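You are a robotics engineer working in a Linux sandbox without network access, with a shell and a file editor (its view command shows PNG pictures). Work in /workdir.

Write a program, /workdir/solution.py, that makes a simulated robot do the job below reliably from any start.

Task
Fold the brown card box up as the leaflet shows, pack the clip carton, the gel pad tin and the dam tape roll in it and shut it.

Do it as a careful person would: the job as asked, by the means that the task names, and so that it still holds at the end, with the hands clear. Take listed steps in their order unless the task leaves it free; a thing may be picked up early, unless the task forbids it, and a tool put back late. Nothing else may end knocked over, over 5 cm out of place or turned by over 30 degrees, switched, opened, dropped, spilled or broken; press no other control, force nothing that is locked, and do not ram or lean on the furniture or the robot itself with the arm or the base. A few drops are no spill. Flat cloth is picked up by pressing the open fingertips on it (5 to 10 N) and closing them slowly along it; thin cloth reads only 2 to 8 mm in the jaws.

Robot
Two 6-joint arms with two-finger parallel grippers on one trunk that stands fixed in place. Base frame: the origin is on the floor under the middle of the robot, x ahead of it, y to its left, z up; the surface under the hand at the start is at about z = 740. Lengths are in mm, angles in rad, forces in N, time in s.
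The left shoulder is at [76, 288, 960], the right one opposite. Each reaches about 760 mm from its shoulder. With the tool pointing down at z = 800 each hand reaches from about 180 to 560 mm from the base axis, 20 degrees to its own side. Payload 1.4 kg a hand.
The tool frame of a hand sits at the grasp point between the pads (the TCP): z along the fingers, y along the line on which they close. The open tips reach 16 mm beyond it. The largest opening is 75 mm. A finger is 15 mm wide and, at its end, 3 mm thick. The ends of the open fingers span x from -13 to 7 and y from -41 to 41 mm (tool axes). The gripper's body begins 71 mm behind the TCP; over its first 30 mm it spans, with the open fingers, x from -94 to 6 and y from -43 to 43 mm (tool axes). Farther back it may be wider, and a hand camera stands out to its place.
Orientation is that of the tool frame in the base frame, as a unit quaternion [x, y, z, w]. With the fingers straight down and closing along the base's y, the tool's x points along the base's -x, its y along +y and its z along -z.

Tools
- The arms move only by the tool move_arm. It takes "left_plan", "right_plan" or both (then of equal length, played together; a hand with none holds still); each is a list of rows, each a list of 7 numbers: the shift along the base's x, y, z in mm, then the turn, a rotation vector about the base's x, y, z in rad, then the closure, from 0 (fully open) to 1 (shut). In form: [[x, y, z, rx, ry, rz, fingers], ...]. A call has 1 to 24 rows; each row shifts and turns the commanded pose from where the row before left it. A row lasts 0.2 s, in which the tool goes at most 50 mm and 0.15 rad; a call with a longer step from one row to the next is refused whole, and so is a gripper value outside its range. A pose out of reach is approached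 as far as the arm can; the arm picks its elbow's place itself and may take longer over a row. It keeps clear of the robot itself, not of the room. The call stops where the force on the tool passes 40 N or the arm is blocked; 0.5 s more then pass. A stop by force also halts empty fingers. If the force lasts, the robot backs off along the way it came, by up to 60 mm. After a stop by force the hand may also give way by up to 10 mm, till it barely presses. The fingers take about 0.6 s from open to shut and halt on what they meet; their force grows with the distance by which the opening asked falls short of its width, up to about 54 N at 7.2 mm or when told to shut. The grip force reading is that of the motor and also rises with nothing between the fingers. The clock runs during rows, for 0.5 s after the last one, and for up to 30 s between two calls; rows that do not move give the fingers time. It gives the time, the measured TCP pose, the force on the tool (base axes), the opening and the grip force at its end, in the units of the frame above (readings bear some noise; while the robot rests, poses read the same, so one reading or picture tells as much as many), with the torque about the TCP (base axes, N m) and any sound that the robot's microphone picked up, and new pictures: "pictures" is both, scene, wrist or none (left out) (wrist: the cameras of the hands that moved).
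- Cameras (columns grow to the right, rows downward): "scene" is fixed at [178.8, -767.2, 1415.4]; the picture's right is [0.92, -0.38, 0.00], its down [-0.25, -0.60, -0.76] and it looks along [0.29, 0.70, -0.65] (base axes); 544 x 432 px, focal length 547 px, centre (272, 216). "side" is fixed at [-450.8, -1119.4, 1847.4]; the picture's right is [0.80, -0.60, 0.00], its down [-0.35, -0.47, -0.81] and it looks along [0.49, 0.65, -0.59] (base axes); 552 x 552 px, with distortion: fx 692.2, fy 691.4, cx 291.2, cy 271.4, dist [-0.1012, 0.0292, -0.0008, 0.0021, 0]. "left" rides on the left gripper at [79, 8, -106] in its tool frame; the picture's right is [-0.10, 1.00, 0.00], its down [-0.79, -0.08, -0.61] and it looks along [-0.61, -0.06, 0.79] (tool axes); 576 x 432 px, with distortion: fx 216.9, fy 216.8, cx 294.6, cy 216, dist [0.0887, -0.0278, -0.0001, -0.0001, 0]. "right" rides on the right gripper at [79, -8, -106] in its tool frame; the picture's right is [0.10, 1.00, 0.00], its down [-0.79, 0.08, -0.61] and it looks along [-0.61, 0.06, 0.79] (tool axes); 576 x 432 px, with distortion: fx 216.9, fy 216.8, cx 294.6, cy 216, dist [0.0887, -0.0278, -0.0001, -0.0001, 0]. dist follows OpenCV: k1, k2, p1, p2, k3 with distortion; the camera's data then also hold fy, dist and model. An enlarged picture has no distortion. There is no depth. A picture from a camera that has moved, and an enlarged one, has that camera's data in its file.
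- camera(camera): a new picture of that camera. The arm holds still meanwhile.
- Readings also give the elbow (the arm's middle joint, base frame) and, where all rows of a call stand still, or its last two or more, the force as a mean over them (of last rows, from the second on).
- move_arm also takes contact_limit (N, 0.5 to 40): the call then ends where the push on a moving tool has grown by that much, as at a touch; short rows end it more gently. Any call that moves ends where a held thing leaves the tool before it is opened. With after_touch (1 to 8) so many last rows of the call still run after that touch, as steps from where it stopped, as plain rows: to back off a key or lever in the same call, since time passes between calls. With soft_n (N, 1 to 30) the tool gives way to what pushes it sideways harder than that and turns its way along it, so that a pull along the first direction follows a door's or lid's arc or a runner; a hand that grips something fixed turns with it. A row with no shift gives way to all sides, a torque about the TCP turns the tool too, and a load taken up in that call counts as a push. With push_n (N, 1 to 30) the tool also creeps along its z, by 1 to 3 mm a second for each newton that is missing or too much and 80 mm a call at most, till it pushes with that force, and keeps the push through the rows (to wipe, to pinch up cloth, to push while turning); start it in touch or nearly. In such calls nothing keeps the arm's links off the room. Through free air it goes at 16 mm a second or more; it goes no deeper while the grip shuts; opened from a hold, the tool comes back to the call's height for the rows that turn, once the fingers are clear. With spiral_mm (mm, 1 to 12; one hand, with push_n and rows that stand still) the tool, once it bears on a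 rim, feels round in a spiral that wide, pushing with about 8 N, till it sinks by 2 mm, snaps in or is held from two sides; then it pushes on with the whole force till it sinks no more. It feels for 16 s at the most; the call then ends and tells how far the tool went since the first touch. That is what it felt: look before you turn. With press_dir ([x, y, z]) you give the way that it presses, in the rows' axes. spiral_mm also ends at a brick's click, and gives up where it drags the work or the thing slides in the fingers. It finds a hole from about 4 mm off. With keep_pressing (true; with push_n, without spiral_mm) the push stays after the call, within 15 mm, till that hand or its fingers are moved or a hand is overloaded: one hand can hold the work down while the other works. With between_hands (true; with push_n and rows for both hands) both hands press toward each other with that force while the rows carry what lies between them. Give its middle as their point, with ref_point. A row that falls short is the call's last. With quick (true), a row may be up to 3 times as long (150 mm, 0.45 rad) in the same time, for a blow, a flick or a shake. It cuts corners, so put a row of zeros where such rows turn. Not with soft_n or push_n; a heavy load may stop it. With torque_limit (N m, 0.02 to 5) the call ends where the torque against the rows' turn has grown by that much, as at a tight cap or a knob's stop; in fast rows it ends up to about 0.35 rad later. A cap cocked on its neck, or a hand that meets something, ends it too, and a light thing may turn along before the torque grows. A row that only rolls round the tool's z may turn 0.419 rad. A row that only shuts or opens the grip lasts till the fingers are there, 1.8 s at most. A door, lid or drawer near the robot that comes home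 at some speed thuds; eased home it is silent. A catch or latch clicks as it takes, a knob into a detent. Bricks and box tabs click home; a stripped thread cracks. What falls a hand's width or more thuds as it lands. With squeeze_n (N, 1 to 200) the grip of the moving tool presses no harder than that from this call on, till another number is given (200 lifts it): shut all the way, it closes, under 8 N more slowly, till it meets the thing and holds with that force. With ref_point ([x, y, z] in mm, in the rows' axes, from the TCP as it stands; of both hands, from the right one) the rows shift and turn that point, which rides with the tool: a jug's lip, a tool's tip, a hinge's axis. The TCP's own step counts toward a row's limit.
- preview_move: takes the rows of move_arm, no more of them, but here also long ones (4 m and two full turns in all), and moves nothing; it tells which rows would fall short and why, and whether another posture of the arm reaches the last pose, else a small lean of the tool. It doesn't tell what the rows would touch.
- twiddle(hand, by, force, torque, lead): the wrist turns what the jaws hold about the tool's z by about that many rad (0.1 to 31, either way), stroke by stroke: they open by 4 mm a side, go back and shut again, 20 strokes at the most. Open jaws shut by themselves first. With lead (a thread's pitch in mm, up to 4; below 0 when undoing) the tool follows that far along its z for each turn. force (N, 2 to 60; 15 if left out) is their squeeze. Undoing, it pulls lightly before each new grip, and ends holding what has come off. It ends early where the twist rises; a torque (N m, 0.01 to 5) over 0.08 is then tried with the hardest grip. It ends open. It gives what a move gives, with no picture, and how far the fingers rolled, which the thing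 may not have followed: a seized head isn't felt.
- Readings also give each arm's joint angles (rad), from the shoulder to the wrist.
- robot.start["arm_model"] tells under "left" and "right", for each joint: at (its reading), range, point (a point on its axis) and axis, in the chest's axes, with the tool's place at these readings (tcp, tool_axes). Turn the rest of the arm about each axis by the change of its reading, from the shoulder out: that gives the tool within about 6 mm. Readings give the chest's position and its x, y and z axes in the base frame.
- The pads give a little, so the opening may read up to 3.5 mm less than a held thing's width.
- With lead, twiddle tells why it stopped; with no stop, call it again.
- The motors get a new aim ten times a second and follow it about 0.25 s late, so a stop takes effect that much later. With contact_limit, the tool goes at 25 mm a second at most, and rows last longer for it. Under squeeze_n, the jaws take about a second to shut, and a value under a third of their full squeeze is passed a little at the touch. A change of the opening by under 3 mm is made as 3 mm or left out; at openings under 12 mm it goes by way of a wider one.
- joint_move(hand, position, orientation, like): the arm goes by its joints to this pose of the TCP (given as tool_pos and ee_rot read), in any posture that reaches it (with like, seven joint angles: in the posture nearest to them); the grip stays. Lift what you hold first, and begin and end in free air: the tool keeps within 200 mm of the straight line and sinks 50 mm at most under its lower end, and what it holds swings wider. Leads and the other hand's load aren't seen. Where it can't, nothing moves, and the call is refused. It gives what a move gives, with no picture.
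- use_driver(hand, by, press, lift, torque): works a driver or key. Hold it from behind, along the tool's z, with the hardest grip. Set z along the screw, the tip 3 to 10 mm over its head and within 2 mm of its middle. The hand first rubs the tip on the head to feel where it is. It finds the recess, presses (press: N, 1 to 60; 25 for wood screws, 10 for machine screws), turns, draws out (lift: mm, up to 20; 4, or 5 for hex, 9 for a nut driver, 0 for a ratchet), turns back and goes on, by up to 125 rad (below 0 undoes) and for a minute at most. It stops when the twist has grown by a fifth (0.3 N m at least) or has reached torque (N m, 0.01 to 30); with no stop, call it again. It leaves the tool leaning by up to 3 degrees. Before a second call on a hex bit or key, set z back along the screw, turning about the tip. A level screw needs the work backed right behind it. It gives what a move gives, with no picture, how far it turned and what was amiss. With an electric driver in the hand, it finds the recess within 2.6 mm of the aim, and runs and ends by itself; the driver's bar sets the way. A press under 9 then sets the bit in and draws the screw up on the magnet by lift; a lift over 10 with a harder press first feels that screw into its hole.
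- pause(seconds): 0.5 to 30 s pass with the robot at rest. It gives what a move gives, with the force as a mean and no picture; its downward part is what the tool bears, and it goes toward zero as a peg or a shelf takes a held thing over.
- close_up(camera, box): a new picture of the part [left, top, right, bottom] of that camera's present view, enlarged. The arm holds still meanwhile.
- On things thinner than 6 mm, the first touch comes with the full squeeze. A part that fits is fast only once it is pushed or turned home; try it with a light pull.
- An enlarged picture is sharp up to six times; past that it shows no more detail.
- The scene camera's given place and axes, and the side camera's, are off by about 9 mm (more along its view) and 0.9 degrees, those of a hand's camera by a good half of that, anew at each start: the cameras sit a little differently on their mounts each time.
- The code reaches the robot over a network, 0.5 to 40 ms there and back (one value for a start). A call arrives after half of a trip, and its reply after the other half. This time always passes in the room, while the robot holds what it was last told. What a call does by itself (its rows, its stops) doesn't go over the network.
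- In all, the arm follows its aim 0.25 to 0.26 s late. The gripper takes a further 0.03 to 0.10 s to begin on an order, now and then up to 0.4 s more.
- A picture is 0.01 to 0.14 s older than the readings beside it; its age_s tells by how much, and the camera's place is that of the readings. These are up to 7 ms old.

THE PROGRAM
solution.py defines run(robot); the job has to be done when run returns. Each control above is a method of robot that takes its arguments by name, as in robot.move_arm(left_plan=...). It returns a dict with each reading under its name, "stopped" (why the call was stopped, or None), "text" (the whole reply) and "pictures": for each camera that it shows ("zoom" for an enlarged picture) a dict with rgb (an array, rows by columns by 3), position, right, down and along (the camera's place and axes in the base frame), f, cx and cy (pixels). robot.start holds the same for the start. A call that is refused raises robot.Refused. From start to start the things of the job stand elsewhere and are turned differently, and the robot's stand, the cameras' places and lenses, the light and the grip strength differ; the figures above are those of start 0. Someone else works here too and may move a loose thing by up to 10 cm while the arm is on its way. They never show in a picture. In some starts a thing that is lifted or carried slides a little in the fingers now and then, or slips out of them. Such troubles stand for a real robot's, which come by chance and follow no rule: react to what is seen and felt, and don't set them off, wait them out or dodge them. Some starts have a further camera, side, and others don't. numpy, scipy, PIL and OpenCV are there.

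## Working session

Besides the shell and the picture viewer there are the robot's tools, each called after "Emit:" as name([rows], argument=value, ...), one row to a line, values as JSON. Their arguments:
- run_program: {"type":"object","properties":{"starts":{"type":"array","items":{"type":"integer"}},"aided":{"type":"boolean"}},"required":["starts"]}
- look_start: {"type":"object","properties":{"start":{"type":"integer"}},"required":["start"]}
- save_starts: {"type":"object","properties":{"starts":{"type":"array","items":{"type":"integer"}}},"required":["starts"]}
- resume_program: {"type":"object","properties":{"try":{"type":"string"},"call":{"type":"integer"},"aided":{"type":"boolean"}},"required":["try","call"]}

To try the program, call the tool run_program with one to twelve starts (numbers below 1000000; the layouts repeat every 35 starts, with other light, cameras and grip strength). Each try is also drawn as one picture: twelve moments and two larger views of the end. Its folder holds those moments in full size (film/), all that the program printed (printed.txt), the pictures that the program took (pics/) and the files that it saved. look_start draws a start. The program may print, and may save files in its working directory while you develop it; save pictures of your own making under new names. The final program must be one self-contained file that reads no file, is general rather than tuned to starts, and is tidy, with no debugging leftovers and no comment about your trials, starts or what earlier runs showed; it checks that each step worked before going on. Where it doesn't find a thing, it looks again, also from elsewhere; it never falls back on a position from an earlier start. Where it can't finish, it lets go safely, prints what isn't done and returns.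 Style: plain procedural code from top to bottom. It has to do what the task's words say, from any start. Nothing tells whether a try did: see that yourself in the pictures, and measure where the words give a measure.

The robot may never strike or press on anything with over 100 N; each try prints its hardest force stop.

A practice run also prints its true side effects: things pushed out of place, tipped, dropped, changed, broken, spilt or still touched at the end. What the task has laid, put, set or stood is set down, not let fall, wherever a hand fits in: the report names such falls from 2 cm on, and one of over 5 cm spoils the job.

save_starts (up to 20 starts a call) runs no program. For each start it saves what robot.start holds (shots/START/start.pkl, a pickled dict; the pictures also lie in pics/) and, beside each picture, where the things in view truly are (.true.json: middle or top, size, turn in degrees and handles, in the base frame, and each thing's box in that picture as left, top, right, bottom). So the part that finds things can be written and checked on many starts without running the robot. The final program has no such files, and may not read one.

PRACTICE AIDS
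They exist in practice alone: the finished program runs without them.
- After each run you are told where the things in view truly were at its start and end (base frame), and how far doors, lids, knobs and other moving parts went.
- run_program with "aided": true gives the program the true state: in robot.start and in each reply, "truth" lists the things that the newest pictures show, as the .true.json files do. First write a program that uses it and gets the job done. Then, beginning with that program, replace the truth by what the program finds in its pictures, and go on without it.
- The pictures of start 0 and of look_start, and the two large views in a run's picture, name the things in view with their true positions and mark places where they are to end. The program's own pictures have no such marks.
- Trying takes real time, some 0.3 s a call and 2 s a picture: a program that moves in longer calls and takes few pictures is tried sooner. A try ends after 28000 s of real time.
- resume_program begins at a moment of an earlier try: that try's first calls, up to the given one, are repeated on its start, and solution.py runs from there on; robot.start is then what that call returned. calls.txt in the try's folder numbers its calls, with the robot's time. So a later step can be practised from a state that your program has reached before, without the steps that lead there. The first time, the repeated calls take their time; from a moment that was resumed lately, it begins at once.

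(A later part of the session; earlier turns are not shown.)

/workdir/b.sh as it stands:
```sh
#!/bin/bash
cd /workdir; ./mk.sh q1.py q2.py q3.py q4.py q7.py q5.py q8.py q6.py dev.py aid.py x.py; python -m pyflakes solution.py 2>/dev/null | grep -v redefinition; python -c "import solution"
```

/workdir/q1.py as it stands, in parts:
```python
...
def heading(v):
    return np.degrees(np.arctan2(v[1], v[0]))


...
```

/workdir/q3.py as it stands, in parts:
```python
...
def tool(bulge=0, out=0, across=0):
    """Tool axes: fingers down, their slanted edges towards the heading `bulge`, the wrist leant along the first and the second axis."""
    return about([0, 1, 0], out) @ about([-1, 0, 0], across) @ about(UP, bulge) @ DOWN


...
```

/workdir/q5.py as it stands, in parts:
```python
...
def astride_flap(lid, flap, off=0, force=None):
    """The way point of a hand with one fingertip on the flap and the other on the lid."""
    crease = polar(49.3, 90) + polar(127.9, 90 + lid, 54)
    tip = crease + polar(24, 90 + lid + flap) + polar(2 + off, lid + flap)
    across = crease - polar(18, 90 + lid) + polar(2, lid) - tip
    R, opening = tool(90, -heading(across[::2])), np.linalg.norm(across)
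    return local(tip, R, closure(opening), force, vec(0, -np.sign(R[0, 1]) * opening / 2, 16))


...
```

```bash
cd /workdir && cat q4.py q7.py q8.py
```

```text
# ---------------------------------------------------------------- looking

POSTS = (280, 380, 900), (400, 280, 950), (370, 130, 950), (380, 490, 950)  # for the left fingertips; the right ones stand opposite


def looking(hand):
    """The way point from which a hand's camera looks down aslant at the box, from the hand's own side."""
    s, middle = SIDE[hand], outline_points(S['box']).mean(0)
    return way([np.clip(middle[0] - 40, 330, 420), np.clip(middle[1], -80, 80) + 250 * s, 900], tool(80 * s, -10, 57 * s), 0, np.zeros(3), TIP)


def enlarged(cam, points):
    """A close-up of the part of the scene camera's view that holds these points."""
    pixels = project(cam, points)
    low, high = np.clip(pixels.min(0) - 12, 0, cam['size']), np.clip(pixels.max(0) + 12, 0, cam['size'])
    half = cam['size'] * np.clip(((high - low) / cam['size']).max(), 0.18, 1) / 2
    middle = np.clip((low + high) / 2, half, cam['size'] - half)
    return call('close_up', camera='scene', box=[int(v) for v in (*(middle - half), *(middle + half))])['pictures']['zoom']


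def scene_camera(picture):
    return nudged(camera_of(picture), S['scene'])


def learn_scene():
    """Find by how much the scene camera is off, from the flat blank's outline in its latest picture."""
    given, cam = (read(S['reply']['pictures']['scene']) for read in (camera_of, scene_camera))
    cam = align(align_roughly(cam, S['box'], 2.5), S['box'], (6, 4, 3, 2, 2))[0]
    close = camera_of(enlarged(cam, outline_points(S['box'])))
    cam = align(dict(close, position=cam['position'], axes=cam['axes']), S['box'], (6, 4, 3, 3))[0]
    S['scene'] = np.r_[cam['position'] - given['position'], rotvec(cam['axes'] @ given['axes'].T)]


def look(ways, pictures):
    """Take the hands to their way points. Gives the cameras with their pictures, the scene's first."""
    travel(ways, hold=3, pictures=pictures)
    pictures = S['reply']['pictures']
    return [scene_camera(pictures[n]) if n == 'scene' else in_base(hand_view(n, pictures[n])) for n in ('scene', *HANDS) if n in pictures]


def look_from(post):
    return look({h: way(np.multiply(post, [1, SIDE[h], 1]), DOWN, 0, np.zeros(3), TIP) for h in HANDS}, 'both')


def find_blank():
    """Find the flat blank from afar, from one post after the other until it shows."""
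    for post in POSTS:
        S['cams'] = look_from(post)
        for cam in S['cams']:
            box, match = search_box(cam, flat_box(400, 0, 0))
            if match > 0.65:
                return box
    raise Trouble('the flat box is not to be seen')


def calibrate():
    """Learn from the flat blank where the fingers and all cameras truly are. It has to lie still meanwhile."""
    box = find_blank()
    for _ in range(3):
        S.update(box=box, views=[], spots=[vec(*box['p'][:2], heading(box['R'][:, 0]))])
        good = dict.fromkeys(HANDS, 0)
        for h in HANDS:
            for p, R in viewing_poses(h, 10):
                travel({h: way(p, R, at=TIP)}, hold=3, pictures='wrist')
                good[h] += learn_from(h, S['reply']['pictures'][h], 10 if good[h] < 2 else 4)
                if good[h] == 6:
                    break
            travel({h: parked(h)})
        before, box = box, find_blank()
        if min(good.values()) >= 3 and np.linalg.norm(outline_points(box) - outline_points(before), axis=1).max() < 25:
            learn_scene()
            S['cams'][0] = scene_camera(S['reply']['pictures']['scene'])
            S['edge'] = table_edge(S['cams'])
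            return
    raise Trouble('the hands could not be calibrated on the flat box')


def recheck_calibration():
    """Improve the calibration from the poses in which the hands will look, with the flat blank at its working place."""
    S['spots'].append(vec(*S['box']['p'][:2], heading(S['box']['R'][:, 0])))
    travel({h: looking(h) for h in HANDS}, hold=3, pictures='both')
    pictures = S['reply']['pictures']
    for h in HANDS:
        learn_from(h, pictures[h], 3)
    for h in HANDS:
        for p, R in viewing_poses(h, 2):
            travel({OTHER[h]: parked(OTHER[h]), h: way(p, R, 0, at=TIP)}, hold=3)
            learn_from(h, call('camera', camera=h)['pictures'][h], 3)
    travel({h: parked(h) for h in HANDS}, pictures='scene')
    learn_scene()


def table_edge(cams):
    """The x of the table's front edge: the line across along which darker ground gives way to the table's own shade."""
    step, middle, votes = 4, np.s_[:, 65:285], 0
    for cam in cams:
        light, seen = (part[middle] for part in top_view(cam, np.log(cam['rgb'].mean(2, dtype=np.float32) + 5), TABLE, step))
        bare = seen & (cv2.erode(top_view(cam, card_mask(cam['rgb']), TABLE, step)[0][middle] * -1, np.ones((3, 3))) > 0.9)
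        table = bare & (np.abs(light - np.median(light[85:140][bare[85:140]])) < 0.25)
        votes += ((light[3:93] - light[:90] > 0.12) & table[3:93] & table[9:99] & ~table[:90] & seen[:90]).sum(1)
    return (np.convolve(votes, np.ones(3), 'same').argmax() + 2) * step


# ---------------------------------------------------------------- seeing the box

def label_map():
    x, y = np.meshgrid(np.arange(-150, 151), np.arange(-190, 301), indexing='ij')
    return sum((i + 1) * within(panel[3], x + 0.01, y + 0.01) for i, panel in enumerate(PANELS.values())) - 1


LABELS = label_map()


def card_along(frames, eye, points):
    """For each panel, how far behind each point the line of sight meets it (infinite where it doesn't)."""
    turns, shifts = frames
    start, rays = np.einsum('pji,pj->pi', turns, eye - shifts)[:, None], (points - eye) @ turns
    share = -start[..., 2] / (rays[..., 2] + 1e-9)
    x, y = (np.clip(start[..., i] + share * rays[..., i] + low + 0.5, 0, LABELS.shape[i] - 1).astype(int) for i, low in enumerate((150, 190)))
    hit = (LABELS[x, y] == np.arange(len(turns))[:, None]) & (share > 0)
    return np.where(hit, (share - 1) * np.linalg.norm(points - eye, axis=1), np.inf)


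def prepared(cam):
    """A camera with the images that the box is fitted to."""
    rgb = cam['rgb'].astype(np.float32)
    scale = np.mean(cam['focal']) / np.linalg.norm(S['box']['p'] - cam['position'])
    robot = cv2.morphologyEx(np.uint8((rgb.max(2) < 70) & (brownness(cam['rgb']) < 0.2)), cv2.MORPH_OPEN, np.ones((5, 5)))
    return dict(cam, scale=scale, mask=card_mask(cam['rgb']), free=1 - cv2.dilate(robot, np.ones((5, 5))),
                card=cv2.GaussianBlur(rgb[..., 0] - rgb[..., 2], (0, 0), 0.7) / 14,
                shade=cv2.GaussianBlur(np.log(rgb[..., 0] + 10), (0, 0), max(0.7, scale)) / 0.12)


def contours(cam, frames):
    """The edge points that a camera sees: their panels, flat places, pixels and outward normals, and which have no card behind."""
    turns, shifts = (part[EDGE_PANEL] for part in frames)
    points, out = shifts + np.einsum('nij,nj->ni', turns[..., :2], EDGE_PLACE), np.einsum('nij,nj->ni', turns[..., :2], EDGE_OUT)
    along = np.cross(turns[..., 2], out)
    aside = np.cross(along, points - cam['position'])
    aside *= (np.sign((aside * out).sum(1)) / np.linalg.norm(aside, axis=1))[:, None]
    face = HALF * np.sign((aside * turns[..., 2]).sum(1))
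    points = points + face[:, None] * turns[..., 2]
    before, behind = (card_along(frames, cam['position'], points + step * aside) for step in (-0.5, 3))
    before[EDGE_PANEL, np.arange(len(points))] = np.inf
    pixels, behind = project(cam, points), behind.min(0)
    seen = (before.min(0) > -3) & (behind > 8) & in_picture(cam, pixels)
    seen[seen] = pick(cam['free'], pixels[seen], 0) > 0
    tangent, outward = (project(cam, (points + step)[seen]) - pixels[seen] for step in (along, aside))
    normal = tangent[:, ::-1] * [-1, 1]
    normal *= (np.sign((normal * outward).sum(1)) / (np.linalg.norm(normal, axis=1) + 1e-9))[:, None]
    return EDGE_PANEL[seen], np.c_[EDGE_PLACE, face][seen], pixels[seen], normal, np.isinf(behind[seen])


def edge_strength(cam, pixels, normal, outline, offsets):
    """How much the picture looks like a card's edge at offsets along the normals; about 1 for a faint one."""
    line = pixels[:, None] + normal[:, None] * offsets[:, None]
    step = normal[:, None] * max(1, 1.2 * cam['scale'])
    card, shade = (pick(cam[key], line - step) - pick(cam[key], line + step) for key in ('card', 'shade'))
    return np.where(outline[:, None], card, np.abs(shade))


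def likeness(cams, box):
    """How well a state of the box agrees with the pictures, by the area that it covers and by its edges."""
    frames, points, total = panel_frames(box), outline_points(box), 0
    for cam in cams:
        pixels, shape = project(cam, points), np.zeros(cam['mask'].shape, np.uint8)
        for i in range(len(PANELS)):
            cv2.fillPoly(shape, [np.int32((pixels[:OUTLINES][EDGE_PANEL[:OUTLINES] == i] - 0.5) * 16)], 1, shift=4)
        strength = edge_strength(cam, *contours(cam, frames)[2:], cam['scale'] * vec(-1.5, 0, 1.5)).max(1)
        total += cv2.sumElems(cam['mask'] * shape)[0] / cam['scale'] ** 2 / 40 + (np.clip(strength, 0, 1.5) - 0.7).sum()
    return total


def refine(cams, box, loose, reaches):
    """Fit the box's place and its loose angles to the edges near its own. Gives it, and the share of its outline that the pictures bear out.

    Each picture may also shift a little, as its camera is not known exactly."""
    def state(v):
        angles = box['angles'].copy()
        angles[index] = v[3:3 + len(index)]
        return dict(flat_box(*v[:3]), angles=angles)

    def misfits(v):
        turns, shifts = panel_frames(state(v))
        return np.concatenate([(((project(cam, shifts[panel] + np.einsum('nij,nj->ni', turns[panel], place)) - found) / cam['scale'] + slip) * normal).sum(1)
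                               for (cam, panel, place, found, normal), slip in zip(matches, v[3 + len(index):].reshape(-1, 2))] + [(v - prior) / spread])

    index = [INDEX[name] for name in loose]
    values = prior = np.r_[box['p'][:2], heading(box['R'][:, 0]), box['angles'][index], np.zeros(2 * len(cams))]
    spread = np.r_[50, 50, 20, list(loose.values()), np.full(2 * len(cams), SLIP)]
    for reach in reaches:
        matches, outlines, count = [], [], 0
        for cam, slip in zip(cams, values[3 + len(index):].reshape(-1, 2)):
            panel, place, pixels, normal, outline = contours(cam, panel_frames(state(values)))
            pixels = pixels + slip * cam['scale']
            offsets = np.arange(-reach * cam['scale'] - 1, reach * cam['scale'] + 1.1, 0.5)
            strength = edge_strength(cam, pixels, normal, outline, offsets)
            k = np.clip((strength * np.exp(-0.5 * (offsets / reach / cam['scale']) ** 2)).argmax(1), 1, len(offsets) - 2)
            a, b, c = (strength[np.arange(len(k)), k + i] for i in (-1, 0, 1))
            found = pixels + normal * (offsets[k] + np.clip(0.25 * (a - c) / np.minimum(a - 2 * b + c, -1e-6), -0.5, 0.5))[:, None]
            ok = (b > 0.6) & (outline | (reach < 7))
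            matches.append((cam, panel[ok], place[ok], found[ok], normal[ok]))
            outlines.append(outline[ok])
            count += outline.sum()
        outline, errors = np.concatenate(outlines), misfits(values)
        slopes = np.column_stack([misfits(values + step) - errors for step in np.eye(len(values)) / 100]) * 100
        change = np.zeros(len(values))
        for _ in range(5):
            left = (errors + slopes @ change)[:len(outline)]
            weights = np.r_[np.where(outline, 0.5, INNER) / np.hypot(1, left / (reach / 4)), np.ones(len(values))]
            change = -np.linalg.lstsq(slopes * weights[:, None], errors * weights, rcond=None)[0]
        values = values + change
    return state(values), (outline & (np.abs(left) < 1.8)).sum() / (count + 20)


def outcomes(box, step, name):
    """The states that a step may have left, and how freely (degrees) each angle may differ from them."""
    if step in (roll_front, press_tabs) and not S['locked']:
        rolls = [(wall, top, inner) for wall in (0, 15, 33, 50, 70) for top, inner in ((0, 0), (10, 2), (57, 2), (15, 45), (33, 72), (56, 62))]
        return ([changed(box, front_wall=a, wall_top=b, inner_wall=c) for a, b, c in rolls + [(90, 82, 98)]],
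                {'front wall': 5, 'wall top': 0.3, 'inner wall': 0.5, 'left side': 1, 'right side': 1})
    if step is shut_lid:
        states = [(wall, lid, flap) for wall in (26, 38, 51) for lid in (0, 18, 36, 54) for flap in (35, 52, 69)]
        states += [(wall, lid, flap) for wall in (65, 77, 88) for lid in (54, 72, 84, 92) for flap in (10, 50, 88)]
        return [changed(box, back_wall=a, lid=b, lid_flap=c) for a, b, c in states], {'back wall': 3, 'lid': 5, 'lid flap': 3}
    if step is raise_back:
        return [changed(box, back_wall=wall, base=tilt) for wall in range(0, 60, 10) for tilt in (0, wall)], {'back wall': 5}
    if step in (pry_up, push_over, fold_ear, fold_wing, fold_flap):
        parent = PANELS[name][0]
        return [changed(box, **{name: degrees}) for degrees in range(0, 115, 8)], {name: 5} | ({parent: 1.5} if step is fold_ear else {})
    return [], {}


def swaying(box):
    """The angles that change unasked once the lid is raised: it sways, and the tray may rock onto the back wall."""
    return {name: 3 for name in ('base', 'back wall') if box['angles'][INDEX[name]] > 20}


def fit_box(cams, expected, step, name):
    """The state of the box that the pictures show, starting from the expected one, and the share of its outline that they bear out."""
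    box = max(expected, refine(cams, expected, swaying(expected), (16, 10, 6, 4))[0], key=lambda guess: likeness(cams, guess))
    guesses, loose = outcomes(box, step, name)
    if swaying(box):
        guesses += [changed(box, base=tilt) for tilt in (0, box['angles'][INDEX['back wall']])]
    guesses = [box] + sorted(guesses, key=lambda guess: -likeness(cams, guess))[:2]
    fits = [refine(cams, guess, swaying(guess) | loose, (8, 5, 3, 3)) for guess in guesses]
    return max(fits, key=lambda fit: likeness(cams, fit[0]))


def climb(cams, box, step, name):
    """Shift, turn and bend a box that has been knocked about, in ever smaller steps, towards what the pictures show."""
    def state(v):
        return dict(flat_box(*v[:3]), angles=v[3:])

    guesses, loose = outcomes(box, step, name)
    values = np.r_[box['p'][:2], heading(box['R'][:, 0]), max([box] + guesses, key=lambda guess: likeness(cams, guess))['angles']]
    changes = np.diag(np.r_[2, 2, np.ones(len(values) - 2)])[[0, 1, 2, *(3 + INDEX[panel] for panel in loose if loose[panel] > 2)]]
    for size in (16, 16, 8, 8, 8, 4, 4, 2):
        for change in changes:
            values = max((values + k * size * change for k in (0, -1, 1)), key=lambda v: likeness(cams, state(v)))
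    return state(values)


def observe(step, name):
    """Look at the box after a step. Where it isn't as expected, search for it nearby, then all over the table, also from elsewhere."""
    expected = S['box']
    for post in POSTS[:3]:
        hands = look({h: looking(h) for h in HANDS if h not in S['busy']}, 'wrist')
        S['cams'] = [scene_camera(enlarged(scene_camera(S['lens']['scene']), outline_points(S['box']))), *hands]
        cams = [prepared(cam) for cam in S['cams']]
        box, share = fit_box(cams, S['box'], step, name)
        if share < 0.65:
            box, share = max((box, share), fit_box(cams, climb(cams, expected, step, name), step, name), key=lambda fit: fit[1])
        if share > 0.45:
            S['box'] = box
            return
        if S['busy']:
            back_off()
        S['box'] = search_box(look_from(post)[0], expected)[0]
    S['box'] = expected
    raise Trouble('the box is not to be made out')


HALF = 1.3
SLIP = 0.3
INNER = 0.25
OUTLINES = np.flatnonzero(EDGE_PANEL == len(PANELS) - 1).max() + 1


# ---------------------------------------------------------------- seeing the things

def thing_mask(name, cam):
    """1 where a picture has the thing's colour: the carton is yellow, or pale where it glares, the tin blue, the tape black."""
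    smooth = cv2.GaussianBlur(cam['rgb'].astype(np.float32), (0, 0), 0.6)
    (red, green, blue), top = np.moveaxis(smooth, 2, 0), smooth.max(2)
    if name == 'clip carton':
        yellow = np.uint8(np.minimum(red, green) - blue - 1.2 * np.abs(red - green) > 0.17 * (top + 15))
        gain = smooth / np.median(smooth[top > np.percentile(top, 40)], 0)
        glare = (green > 235) | (gain[..., 1] > 1.1) & (gain[..., 0] - gain[..., 2] > 0.12) & (green > 0.83 * red)
        patches = cv2.connectedComponents(np.uint8(glare) & ~yellow)[1]
        areas = np.bincount(patches.ravel()) * ((cam['position'][2] - TABLE - 21) / cam['focal'][0]) ** 2
        glare &= (areas[patches] < 5000) & np.isin(patches, patches[cv2.dilate(yellow, np.ones((7, 7))) > 0])
        return np.float32(cv2.morphologyEx(yellow | glare, cv2.MORPH_CLOSE, np.ones((3, 3))))
    if name == 'gel pad tin':
        return np.float32(blue - red > 0.28 * (top + 15))
    return np.float32((top < 0.5 * np.percentile(top, 70)) & (np.abs(brownness(cam['rgb'])) < 0.25))


def search_thing(name, cam, mask):
    """The best match (up to 1) for a thing on the table in one picture, and its spot."""
    (length, width, height), step, half = SIZES[name], 2, 26
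    image, seen = top_view(cam, mask, TABLE + height * (1 if name == 'dam tape roll' else 0.5), step)
    image, best = np.pad(image * seen, half), (-1, None)
    x, y = np.meshgrid(*[np.arange(-half, half + 1) * step] * 2, indexing='ij')
    for turn in [0] if is_round(name) else range(0, 180, 15):
        u, v = about(UP, -turn)[:2, :2] @ [x.ravel(), y.ravel()]
        beyond = (np.hypot(u, v) - width / 2 if is_round(name) else np.maximum(np.abs(u) - length / 2, np.abs(v) - width / 2)).reshape(x.shape)
        parts = [(beyond < -2, 1), ((beyond > 5) & (beyond < 14), -1)]
        if name == 'dam tape roll':
            parts = [((beyond < -2) & (beyond > -11), 1), ((beyond > 4) & (beyond < 14), -0.8), ((beyond < -13) & (beyond > -18), -0.6)]
        score = cv2.matchTemplate(image, np.float32(sum(weight * part / part.sum() for part, weight in parts)), cv2.TM_CCORR)
        score[:int(S['edge'] / step)], score[350:], score[:, :65], score[:, -65:] = -1, -1, -1, -1
        i, j = np.unravel_index(score.argmax(), score.shape)
        best = max(best, (score[i, j], vec(i * step, j * step - 700, TABLE, turn)), key=lambda option: option[0])
    return best


def fit_thing(name, cam, mask, spot):
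    """Shift and turn a thing until its outline in the picture holds as much of its colour as can be. Gives that share, and its spot."""
    def outline(spot):
        hull = cv2.convexHull(np.int32((project(cam, thing_points(name, spot)) - low) * 64 - 8))
        return cv2.fillConvexPoly(np.zeros(patch.shape, np.uint8), hull, 1, shift=4)

    pixels = project(cam, thing_points(name, spot))
    low, high = (np.int32(np.clip(corner, 0, cam['size'])) for corner in (pixels.min(0) - 30, pixels.max(0) + 30))
    patch = cv2.resize(mask[low[1]:high[1], low[0]:high[0]], None, fx=4, fy=4)
    for size in (4, 4, 2, 2, 1, 1, 0.5):
        for step in [[1, 0, 0, 0], [0, 1, 0, 0]] + [[0, 0, 0, 2]] * (not is_round(name)):
            spot = max((spot + np.multiply(step, size * k) for k in (0, -1, 1)), key=lambda spot: ((patch - 0.5) * outline(spot)).sum())
    return (patch * outline(spot)).sum() / max(outline(spot).sum(), 1) * in_picture(cam, pixels, 0).mean(), spot


def spot_thing(name, cam):
    """How surely (up to 1) a picture shows a thing, and its spot. A view from above counts for more than one from the side."""
    mask = thing_mask(name, cam)
    match, spot = search_thing(name, cam, mask)
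    if match < 0.3:
        return 0, spot
    spot[2] += 3 * within(PANELS['base'][3], *((spot[:3] - S['box']['p']) @ S['box']['R'])[:2])
    share, spot = fit_thing(name, cam, mask, spot)
    return min(match + 0.15, share + (0.15 if name == 'dam tape roll' else 0)) - 0.3 * (1 - unit(cam['position'] - spot[:3])[2]), spot


def find_things(*names):
    """Find things in the latest pictures. For those that don't show well, look again from one post after the other."""
    best = dict.fromkeys(names, (0, None))
    for post in (None, *POSTS):
        if post:
            S['cams'] = look_from(post)
        for name in names:
            if best[name][0] < SURE:
                best[name] = max(best[name], *(spot_thing(name, cam) for cam in S['cams']), key=lambda option: option[0])
        if all(match >= SURE for match, _ in best.values()):
            break
    for name, (match, spot) in best.items():
        if match < 0.5:
            raise Trouble(f'the {name} is not to be seen')
        S['things'][name] = spot


SURE = 0.72
```

```bash
cd /workdir && python dry2.py runs/089_start84/ck_455.pkl "print(S['box']['p'], heading(S['box']['R'][:,0]), S['box']['angles']); shut_lid('lid')"; python dry2.py runs/086_start72/ck_390.pkl "print(S['box']['p'], heading(S['box']['R'][:,0]), S['box']['angles']); shut_lid('lid')"; grep -h "shut_lid lid" -B3 runs/089*/log.txt | grep seen
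```

```text
[399. -26. 742.] -0.6577130293271348 [ 0. 90. 90. 90. 36.  0. 67. 89. 90. 89. 89. 91. 90. 90. 89.]
1420 r m=0.49 x=295 low=70 tips [-100.   87.   58.] [-100.   87.   58.] lean 50 cmd-off 18 | l m=0.04 x=295 low=50 tips [170.  66.  55.] [170.  66.  55.] lean 66 cmd-off 11 gap=265
1422 r m=0.68 x=377 low=61 tips [-100.   87.   49.] [-100.   87.   49.] lean 50 cmd-off 69 gap=265
1423 l m=0.33 x=360 low=51 tips [25. 66. 42.] [ -4.  66. 107.] lean 66 cmd-off 8 gap=109
1426 l m=0.43 x=360 low=67 tips [11. 66. 39.] [-18.  66. 104.] lean 66 cmd-off 23 gap=95
1426 l m=0.48 x=360 low=68 tips [ 3. 66. 36.] [-31.  66.  99.] lean 62 cmd-off 8 gap=83
1426 l m=0.62 x=360 low=71 tips [ 2. 66. 36.] [-42.  66.  90.] lean 50 cmd-off 5 gap=76
1426 l m=0.80 x=360 low=76 tips [ 2. 66. 36.] [-49.  66.  81.] lean 41 cmd-off 22 gap=72
1431 l m=0.82 x=360 low=78 tips [ 2. 66. 36.] [-49.  66.  81.] lean 41 cmd-off 23 gap=72
[386. -25. 742.] -0.5276532022232158 [ 0. 90. 90. 90. 35.  0. 67. 89. 90. 91. 89. 90. 90. 90. 89.]
1420 r m=0.47 x=284 low=70 tips [-100.   87.   58.] [-100.   87.   58.] lean 50 cmd-off 18 | l m=0.06 x=284 low=50 tips [170.  66.  55.] [170.  66.  55.] lean 66 cmd-off 10 gap=265
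1422 r m=0.68 x=365 low=61 tips [-100.   87.   49.] [-100.   87.   49.] lean 50 cmd-off 67 gap=265
1423 l m=0.37 x=347 low=51 tips [25. 66. 42.] [ -4.  66. 107.] lean 66 cmd-off 7 gap=109
1426 l m=0.41 x=347 low=67 tips [11. 66. 39.] [-18.  66. 104.] lean 66 cmd-off 22 gap=95
1426 l m=0.45 x=347 low=68 tips [ 3. 66. 36.] [-31.  66.  99.] lean 62 cmd-off 8 gap=83
1426 l m=0.59 x=347 low=71 tips [ 2. 66. 36.] [-42.  66.  90.] lean 50 cmd-off 4 gap=76
1426 l m=0.77 x=347 low=76 tips [ 3. 66. 36.] [-49.  66.  81.] lean 41 cmd-off 13 gap=72
1431 l m=0.85 x=347 low=78 tips [ 3. 66. 36.] [-49.  66.  81.] lean 41 cmd-off 15 gap=72
1433 r m=-0.03 x=331 low=61 tips [-92.  54. 149.] [-134.   54.  151.] lean 3 cmd-off 14 gap=72
1434 r m=0.02 x=333 low=147 tips [-92.  54. 109.] [-134.   54.  111.] lean 3 cmd-off 8 gap=68
1436 r m=0.28 x=332 low=121 tips [-94.  54. 106.] [-116.   54.   90.] lean 37 cmd-off 20 | l m=0.85 x=347 low=78 tips [ 3. 66. 36.] [-49.  66.  81.] lean 41 cmd-off 12 gap=79
1438 r m=0.63 x=332 low=77 tips [-106.   54.   78.] [-123.   54.   56.] lean 53 cmd-off 15 | l m=0.79 x=346 low=78 tips [ 3. 66. 36.] [-55.  66.  67.] lean 28 cmd-off 18 gap=80
1444 l m=0.79 x=346 low=80 tips [ 3. 66. 36.] [-55.  66.  67.] lean 28 cmd-off 27 gap=80
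1445 r m=0.62 x=278 low=77 tips [-133.   -0.  147.] [-150.   -0.  125.] lean 53 cmd-off 3 gap=80
1446 r m=0.44 x=278 low=136 tips [-116.    0.  100.] [-132.   -0.  100.] lean 0 cmd-off 5 gap=61
1447 r m=0.48 x=279 low=102 tips [-116.    0.   66.] [-132.   -0.   66.] lean 0 cmd-off 13 gap=52
1448 r m=0.57 x=279 low=86 tips [-116.    0.   50.] [-132.   -0.   50.] lean 0 cmd-off 29 | l m=0.57 x=346 low=78 tips [ 3. 66. 36.] [-58.  66.  52.] lean 15 cmd-off 17 gap=21
1454 r m=0.37 x=279 low=86 tips [-142.   -0.  130.] [-158.   -0.  130.] lean 0 cmd-off 13 | l m=0.57 x=346 low=78 tips [70. 66. 74.] [10. 66. 90.] lean 15 cmd-off 9 gap=21Traceback (most recent call last):
  File "/workdir/dry2.py", line 25, in <module>
    exec(sys.argv[2],G)
    ~~~~^^^^^^^^^^^^^^^
  File "<string>", line 1, in <module>
  File "<string>", line 1433, in shut_lid
  File "/workdir/dry2.py", line 14, in mv
    om(ways,**kw); r=S['reply']=dict(S['reply'])
    ~~^^^^^^^^^^^
  File "<string>", line 247, in move
  File "<string>", line 235, in aims
Trouble: the right hand does not reach [452. -69. 908.]
```

```bash
cd /workdir && python - <<'E'
s=open('q5.py').read()
s=s.replace("R, opening = tool(90, -heading(across[::2])), np.linalg.norm(across)","R, opening = tool(90, -heading(across[::2]), -14), np.linalg.norm(across)")
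open('q5.py','w').write(s)
E
for x in 357 399 412; do echo == $x; python dry2.py runs/089_start84/ck_455.pkl "S['box']['p'][0]=$x; shut_lid('lid')"; done
```

```text
== 357
1420 r m=0.49 x=295 low=70 tips [-100.   87.   58.] [-100.   87.   58.] lean 50 cmd-off 16 | l m=0.07 x=293 low=50 tips [170.  66.  55.] [170.  66.  55.] lean 66 cmd-off 8 gap=265
1422 r m=0.68 x=335 low=61 tips [-100.   87.   49.] [-100.   87.   49.] lean 50 cmd-off 62 gap=265
1423 l m=0.40 x=318 low=51 tips [25. 66. 42.] [ -4.  66. 107.] lean 66 cmd-off 7 gap=109
1426 l m=0.44 x=318 low=67 tips [11. 66. 39.] [-18.  66. 104.] lean 66 cmd-off 20 gap=95
1426 l m=0.49 x=318 low=68 tips [ 3. 66. 36.] [-31.  66.  99.] lean 62 cmd-off 7 gap=83
1426 l m=0.62 x=318 low=71 tips [ 2. 66. 36.] [-42.  66.  90.] lean 50 cmd-off 5 gap=76
1426 l m=0.81 x=318 low=76 tips [ 2. 66. 36.] [-49.  66.  81.] lean 41 cmd-off 3 gap=72
1431 l m=0.89 x=318 low=78 tips [ 2. 66. 36.] [-49.  66.  81.] lean 41 cmd-off 3 gap=72
1433 r m=0.49 x=274 low=61 tips [-92.  54. 149.] [-134.   54.  152.] lean 14 cmd-off 5 gap=72
1434 r m=0.53 x=274 low=152 tips [-92.  54. 109.] [-134.   54.  112.] lean 14 cmd-off 13 gap=75
1436 r m=0.74 x=274 low=125 tips [-94.  54. 106.] [-116.   54.   90.] lean 39 cmd-off 16 | l m=0.89 x=318 low=78 tips [ 2. 66. 36.] [-49.  66.  81.] lean 41 cmd-off 9 gap=81
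1438 r m=0.76 x=273 low=80 tips [-106.   54.   78.] [-123.   54.   56.] lean 54 cmd-off 14 | l m=0.88 x=317 low=78 tips [ 2. 66. 36.] [-55.  66.  67.] lean 28 cmd-off 15 gap=80
1444 l m=0.88 x=317 low=80 tips [ 2. 66. 36.] [-55.  66.  67.] lean 28 cmd-off 23 gap=80
1445 r m=0.69 x=219 low=80 tips [-133.    0.  147.] [-150.    0.  125.] lean 54 cmd-off 5 gap=80
1446 r m=0.53 x=222 low=136 tips [-116.    0.  100.] [-132.    0.  100.] lean 0 cmd-off 4 gap=61
1447 r m=0.57 x=249 low=102 tips [-116.    0.   66.] [-132.    0.   66.] lean 0 cmd-off 12 gap=52
1448 r m=0.66 x=249 low=86 tips [-116.    0.   50.] [-132.    0.   50.] lean 0 cmd-off 26 | l m=0.67 x=317 low=78 tips [ 3. 66. 36.] [-58.  66.  52.] lean 15 cmd-off 14 gap=21
1454 r m=0.45 x=249 low=86 tips [-142.    0.  130.] [-158.    0.  130.] lean 0 cmd-off 12 | l m=0.61 x=317 low=78 tips [70. 66. 74.] [10. 66. 90.] lean 15 cmd-off 8 gap=21
== 399
1420 r m=0.49 x=295 low=70 tips [-100.   87.   58.] [-100.   87.   58.] lean 50 cmd-off 18 | l m=0.04 x=295 low=50 tips [170.  66.  55.] [170.  66.  55.] lean 66 cmd-off 11 gap=265
1422 r m=0.68 x=377 low=61 tips [-100.   87.   49.] [-100.   87.   49.] lean 50 cmd-off 69 gap=265
1423 l m=0.33 x=360 low=51 tips [25. 66. 42.] [ -4.  66. 107.] lean 66 cmd-off 8 gap=109
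1426 l m=0.43 x=360 low=67 tips [11. 66. 39.] [-18.  66. 104.] lean 66 cmd-off 23 gap=95
1426 l m=0.48 x=360 low=68 tips [ 3. 66. 36.] [-31.  66.  99.] lean 62 cmd-off 8 gap=83
1426 l m=0.62 x=360 low=71 tips [ 2. 66. 36.] [-42.  66.  90.] lean 50 cmd-off 5 gap=76
1426 l m=0.80 x=360 low=76 tips [ 2. 66. 36.] [-49.  66.  81.] lean 41 cmd-off 22 gap=72
1431 l m=0.82 x=360 low=78 tips [ 2. 66. 36.] [-49.  66.  81.] lean 41 cmd-off 23 gap=72
1433 r m=0.40 x=316 low=61 tips [-92.  54. 149.] [-134.   54.  152.] lean 14 cmd-off 7 gap=72
1434 r m=0.44 x=316 low=152 tips [-92.  54. 109.] [-134.   54.  112.] lean 14 cmd-off 15 gap=75
1436 r m=0.66 x=316 low=125 tips [-94.  54. 106.] [-116.   54.   90.] lean 39 cmd-off 21 | l m=0.82 x=360 low=78 tips [ 2. 66. 36.] [-49.  66.  81.] lean 41 cmd-off 20 gap=81
1438 r m=0.74 x=315 low=80 tips [-106.   54.   78.] [-123.   54.   56.] lean 54 cmd-off 17 | l m=0.66 x=359 low=78 tips [ 2. 66. 36.] [-55.  66.  67.] lean 28 cmd-off 19 gap=80
1444 l m=0.66 x=359 low=80 tips [ 2. 66. 36.] [-55.  66.  67.] lean 28 cmd-off 26 gap=80
1445 r m=0.69 x=261 low=80 tips [-133.    0.  147.] [-150.    0.  125.] lean 54 cmd-off 3 gap=80
1446 r m=0.44 x=264 low=136 tips [-116.    0.  100.] [-132.    0.  100.] lean 0 cmd-off 6 gap=61
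1447 r m=0.47 x=291 low=102 tips [-116.    0.   66.] [-132.    0.   66.] lean 0 cmd-off 14 gap=52
1448 r m=0.56 x=291 low=86 tips [-116.    0.   50.] [-132.    0.   50.] lean 0 cmd-off 30 | l m=0.41 x=359 low=78 tips [ 3. 66. 36.] [-58.  66.  52.] lean 15 cmd-off 17 gap=21
1454 r m=0.37 x=291 low=86 tips [-142.    0.  130.] [-158.    0.  130.] lean 0 cmd-off 14 | l m=0.41 x=359 low=78 tips [70. 66. 74.] [10. 66. 90.] lean 15 cmd-off 9 gap=21
== 412
1420 r m=0.49 x=295 low=70 tips [-100.   87.   58.] [-100.   87.   58.] lean 50 cmd-off 19 | l m=0.05 x=295 low=50 tips [170.  66.  55.] [170.  66.  55.] lean 66 cmd-off 11 gap=265
1422 r m=0.67 x=390 low=61 tips [-100.   87.   49.] [-100.   87.   49.] lean 50 cmd-off 71 gap=265
1423 l m=0.28 x=373 low=51 tips [25. 66. 42.] [ -4.  66. 107.] lean 66 cmd-off 8 gap=109
1426 l m=0.43 x=373 low=67 tips [11. 66. 39.] [-18.  66. 104.] lean 66 cmd-off 24 gap=95
1426 l m=0.47 x=373 low=68 tips [ 3. 66. 36.] [-31.  66.  99.] lean 62 cmd-off 8 gap=83
1426 l m=0.61 x=373 low=71 tips [ 2. 66. 36.] [-42.  66.  90.] lean 50 cmd-off 5 gap=76
1426 l m=0.72 x=373 low=76 tips [ 2. 66. 36.] [-49.  66.  81.] lean 41 cmd-off 23 gap=72
1431 l m=0.72 x=373 low=78 tips [ 2. 66. 36.] [-49.  66.  81.] lean 41 cmd-off 24 gap=72
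1433 r m=0.37 x=329 low=61 tips [-92.  54. 149.] [-134.   54.  152.] lean 14 cmd-off 7 gap=72
1434 r m=0.40 x=329 low=152 tips [-92.  54. 109.] [-134.   54.  112.] lean 14 cmd-off 15 gap=75
1436 r m=0.63 x=329 low=125 tips [-94.  54. 106.] [-116.   54.   90.] lean 39 cmd-off 22 | l m=0.72 x=373 low=78 tips [ 2. 66. 36.] [-49.  66.  81.] lean 41 cmd-off 21 gap=81
1438 r m=0.74 x=328 low=80 tips [-106.   54.   78.] [-123.   54.   56.] lean 54 cmd-off 18 | l m=0.54 x=372 low=78 tips [ 2. 66. 36.] [-55.  66.  67.] lean 28 cmd-off 20 gap=80
1444 l m=0.54 x=372 low=80 tips [ 2. 66. 36.] [-55.  66.  67.] lean 28 cmd-off 27 gap=80
1445 r m=0.69 x=274 low=80 tips [-133.    0.  147.] [-150.    0.  125.] lean 54 cmd-off 3 gap=80
1446 r m=0.40 x=277 low=136 tips [-116.    0.  100.] [-132.    0.  100.] lean 0 cmd-off 6 gap=61
1447 r m=0.44 x=304 low=102 tips [-116.    0.   66.] [-132.    0.   66.] lean 0 cmd-off 14 gap=52
1448 r m=0.52 x=304 low=86 tips [-116.    0.   50.] [-132.    0.   50.] lean 0 cmd-off 31 | l m=0.26 x=372 low=78 tips [ 3. 66. 36.] [-58.  66.  52.] lean 15 cmd-off 18 gap=21
1454 r m=0.33 x=304 low=86 tips [-142.    0.  130.] [-158.    0.  130.] lean 0 cmd-off 14 | l m=0.26 x=372 low=78 tips [70. 66. 74.] [10. 66. 90.] lean 15 cmd-off 10 gap=21
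```

```bash
cd /workdir && ./b.sh; ls runs | tail -8
```

```text
089_start79
089_start80
089_start82
089_start84
090_start72
091_start84
092_start72
093_start84
```

Emit:
resume_program(try="089_start84", call=455, aided=true)

```text
start 84: the program ran to its end; ended at 1297 s after 28 calls; force stops 0; side effects: none; picture: runs/094_start84/film.png
truly, at the start (base frame, mm): brown card box middle [460.0, 130.0, 741.0], turned -118.0 degrees; clip carton middle [472.0, -173.0, 750.0], turned -13.0 degrees; brown card box inside top [461.0, 129.0, 743.0], turned -118.0 degrees; gel pad tin middle [486.0, -73.0, 749.0], turned -130.0 degrees; dam tape roll middle [595.0, 521.0, 749.0], turned 22.0 degrees; brown card box inner wall middle [328.0, 200.0, 741.0], turned to -0.0 degrees (shut 90.0, open 0.0); brown card box wall top middle [352.0, 187.0, 741.0], turned to -0.0 degrees (shut 90.0, open 0.0); brown card box front wall middle [377.0, 174.0, 741.0], turned to -0.0 degrees (shut 90.0, open 0.0); brown card box left front ear middle [428.0, 273.0, 741.0], turned to -0.0 degrees (shut 90.0, open 0.0); brown card box right front ear middle [324.0, 77.0, 741.0], turned to -0.0 degrees (shut 90.0, open 0.0); brown card box left side middle [512.0, 228.0, 741.0], turned to 0.0 degrees (shut 90.0, open 0.0); brown card box right side middle [407.0, 32.0, 741.0], turned to 0.0 degrees (shut 90.0, open 0.0); brown card box back wall middle [542.0, 86.0, 741.0], turned to -0.0 degrees (shut 90.0, open 0.0); brown card box left back ear middle [594.0, 184.0, 741.0], turned to 0.0 degrees (shut 90.0, open 0.0); brown card box right back ear middle [490.0, -12.0, 741.0], turned to 0.0 degrees (shut 90.0, open 0.0)
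truly, at the end (base frame, mm): brown card box middle [398.0, -19.0, 741.0], turned -2.0 degrees; clip carton middle [443.0, -15.0, 753.0], turned 88.0 degrees; brown card box inside top [398.0, -17.0, 743.0], turned -2.0 degrees; gel pad tin middle [387.0, 8.0, 752.0], turned -146.0 degrees; dam tape roll middle [348.0, -34.0, 752.0], turned -99.0 degrees; brown card box left back ear middle [341.0, 49.0, 766.0], turned to 89.5 degrees (shut 90.0, open 0.0); brown card box back wall middle [400.0, 51.0, 766.0], turned to 87.5 degrees (shut 90.0, open 0.0); brown card box wall top middle [396.0, -85.0, 790.0], turned to 90.7 degrees (shut 90.0, open 0.0); brown card box right back ear middle [459.0, 45.0, 766.0], turned to 89.4 degrees (shut 90.0, open 0.0); brown card box front wall middle [395.0, -88.0, 766.0], turned to 89.4 degrees (shut 90.0, open 0.0); brown card box inner wall middle [396.0, -81.0, 766.0], turned to 88.4 degrees (shut 90.0, open 0.0); brown card box lid flap middle [396.0, -76.0, 767.0], turned to 85.6 degrees (shut 90.0, open 0.0); brown card box lid middle [398.0, -12.0, 789.0], turned to 94.1 degrees (shut 90.0, open 0.0); brown card box left lid wing middle [315.0, -11.0, 770.0], turned to 88.1 degrees (shut 90.0, open 0.0); brown card box left side middle [312.0, -16.0, 766.0], turned to 90.5 degrees (shut 90.0, open 0.0); brown card box right lid wing middle [480.0, -17.0, 770.0], turned to 88.6 degrees (shut 90.0, open 0.0)
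truly, parts that move: brown card box inner wall turns from 90 (shut) to 0 (open) degrees: -0 at the start, -0 to 88.4 on the way, 88.4 at the end; brown card box wall top turns from 90 (shut) to 0 (open) degrees: -0 at the start, -0 to 90.8 on the way, 90.7 at the end; brown card box front wall turns from 90 (shut) to 0 (open) degrees: -0 at the start, -0 to 89.4 on the way, 89.4 at the end; brown card box left front ear turns from 90 (shut) to 0 (open) degrees: -0 at the start, -0 to 89.6 on the way, 89.6 at the end; brown card box right front ear turns from 90 (shut) to 0 (open) degrees: -0 at the start, -0 to -0 on the way, -0 at the end; brown card box left side turns from 90 (shut) to 0 (open) degrees: 0 at the start, 0 to 90.6 on the way, 90.5 at the end; brown card box right side turns from 90 (shut) to 0 (open) degrees: 0 at the start, 0 to 89.6 on the way, 89.5 at the end; brown card box back wall turns from 90 (shut) to 0 (open) degrees: -0 at the start, -0 to 90.5 on the way, 87.5 at the end
```

```bash
cd /workdir && cat runs/094_start84/log.txt
```

```text
loaded (np.float64(0.1999999999999318), '/workdir/runs/089_start84/ck_455.pkl')
> 455 shut_lid lid t 1232
   1422 r -101 87 48 e -1 0 -1 w0.0 F 0 0 -9 | 397 -23 741 0 0 bw=37 iw=88 llw=88 lf=67 rlw=89 wt=91
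   1423 l -5 64 107 e -1 -2 -0 w71.3 F -1 0 -0 | bw=90 lid=5
   1426 l -16 64 101 e 2 -2 -3 w71.3 F -2 -0 -1 | lid=15
   1426 l -27 64 94 e 4 -2 -4 w71.3 F -2 -0 -2 | lid=30
   1426 l -40 64 84 e 2 -2 -6 w71.3 F -2 0 -2 | lid=48
   1426 l -45 64 76 e 4 -2 -5 w68.3 F -1 -0 -2 | lid=58
   1426 l -45 64 76 e 4 -2 -5 w68.3 F -1 -0 -2 | 
   1426 l -45 64 76 e 4 -2 -4 w68.3 F -0 -0 -1 | 
   1431 l -45 64 76 e 4 -2 -5 w68.3 F -0 0 -1 | 
   1433 r -132 52 150 e 2 -2 -2 w41.6 F 0 0 0 | 
   1434 r -131 52 110 e 3 -2 -2 w41.6 F 0 0 0 | 
   1436 r -115 49 90 e 1 -5 -0 w29.0 l -48 63 77 e 1 -3 -4 w68.2 F 4 -0 -0 | 397 -19 741 -1 0 bw=88 lid=65 lf=105
   1438 r -121 49 53 e 1 -5 -3 w28.8 l -54 65 64 e 1 -1 -3 w65.7 F 4 -0 -2 | lid=83 rbe=89
   1444 l -53 65 61 e 2 -1 -6 w65.5 F -2 0 -4 | lf=101
   1445 r -150 -0 124 e -0 -0 -1 w28.8 F 0 0 0 | lf=92
   1446 r -122 -3 99 e 2 -3 -1 w15.8 F 0 0 0 | 
   1447 r -124 -4 66 e -0 -4 -0 w15.7 F 0 0 0 | lid=86
   1448 r -125 -4 49 e -1 -4 -1 w15.8 l -58 66 49 e 0 0 -3 w62.4 F 0 0 -6 | lid=93 lf=87
   1454 r -151 -0 135 e -1 -0 5 w15.8 l 13 68 90 e 3 2 -0 w62.4 F 0 0 0 | lf=86
  seen #47 0.76 400 -22 -2.2 bw=87 lid=95 lf=88 | err 1.3 -0.0 -0.1 
  T 483  [398.0, -19.0, 741.0] -2.0 0 lbe=89.5 lid=94.1 rs=89.5
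```

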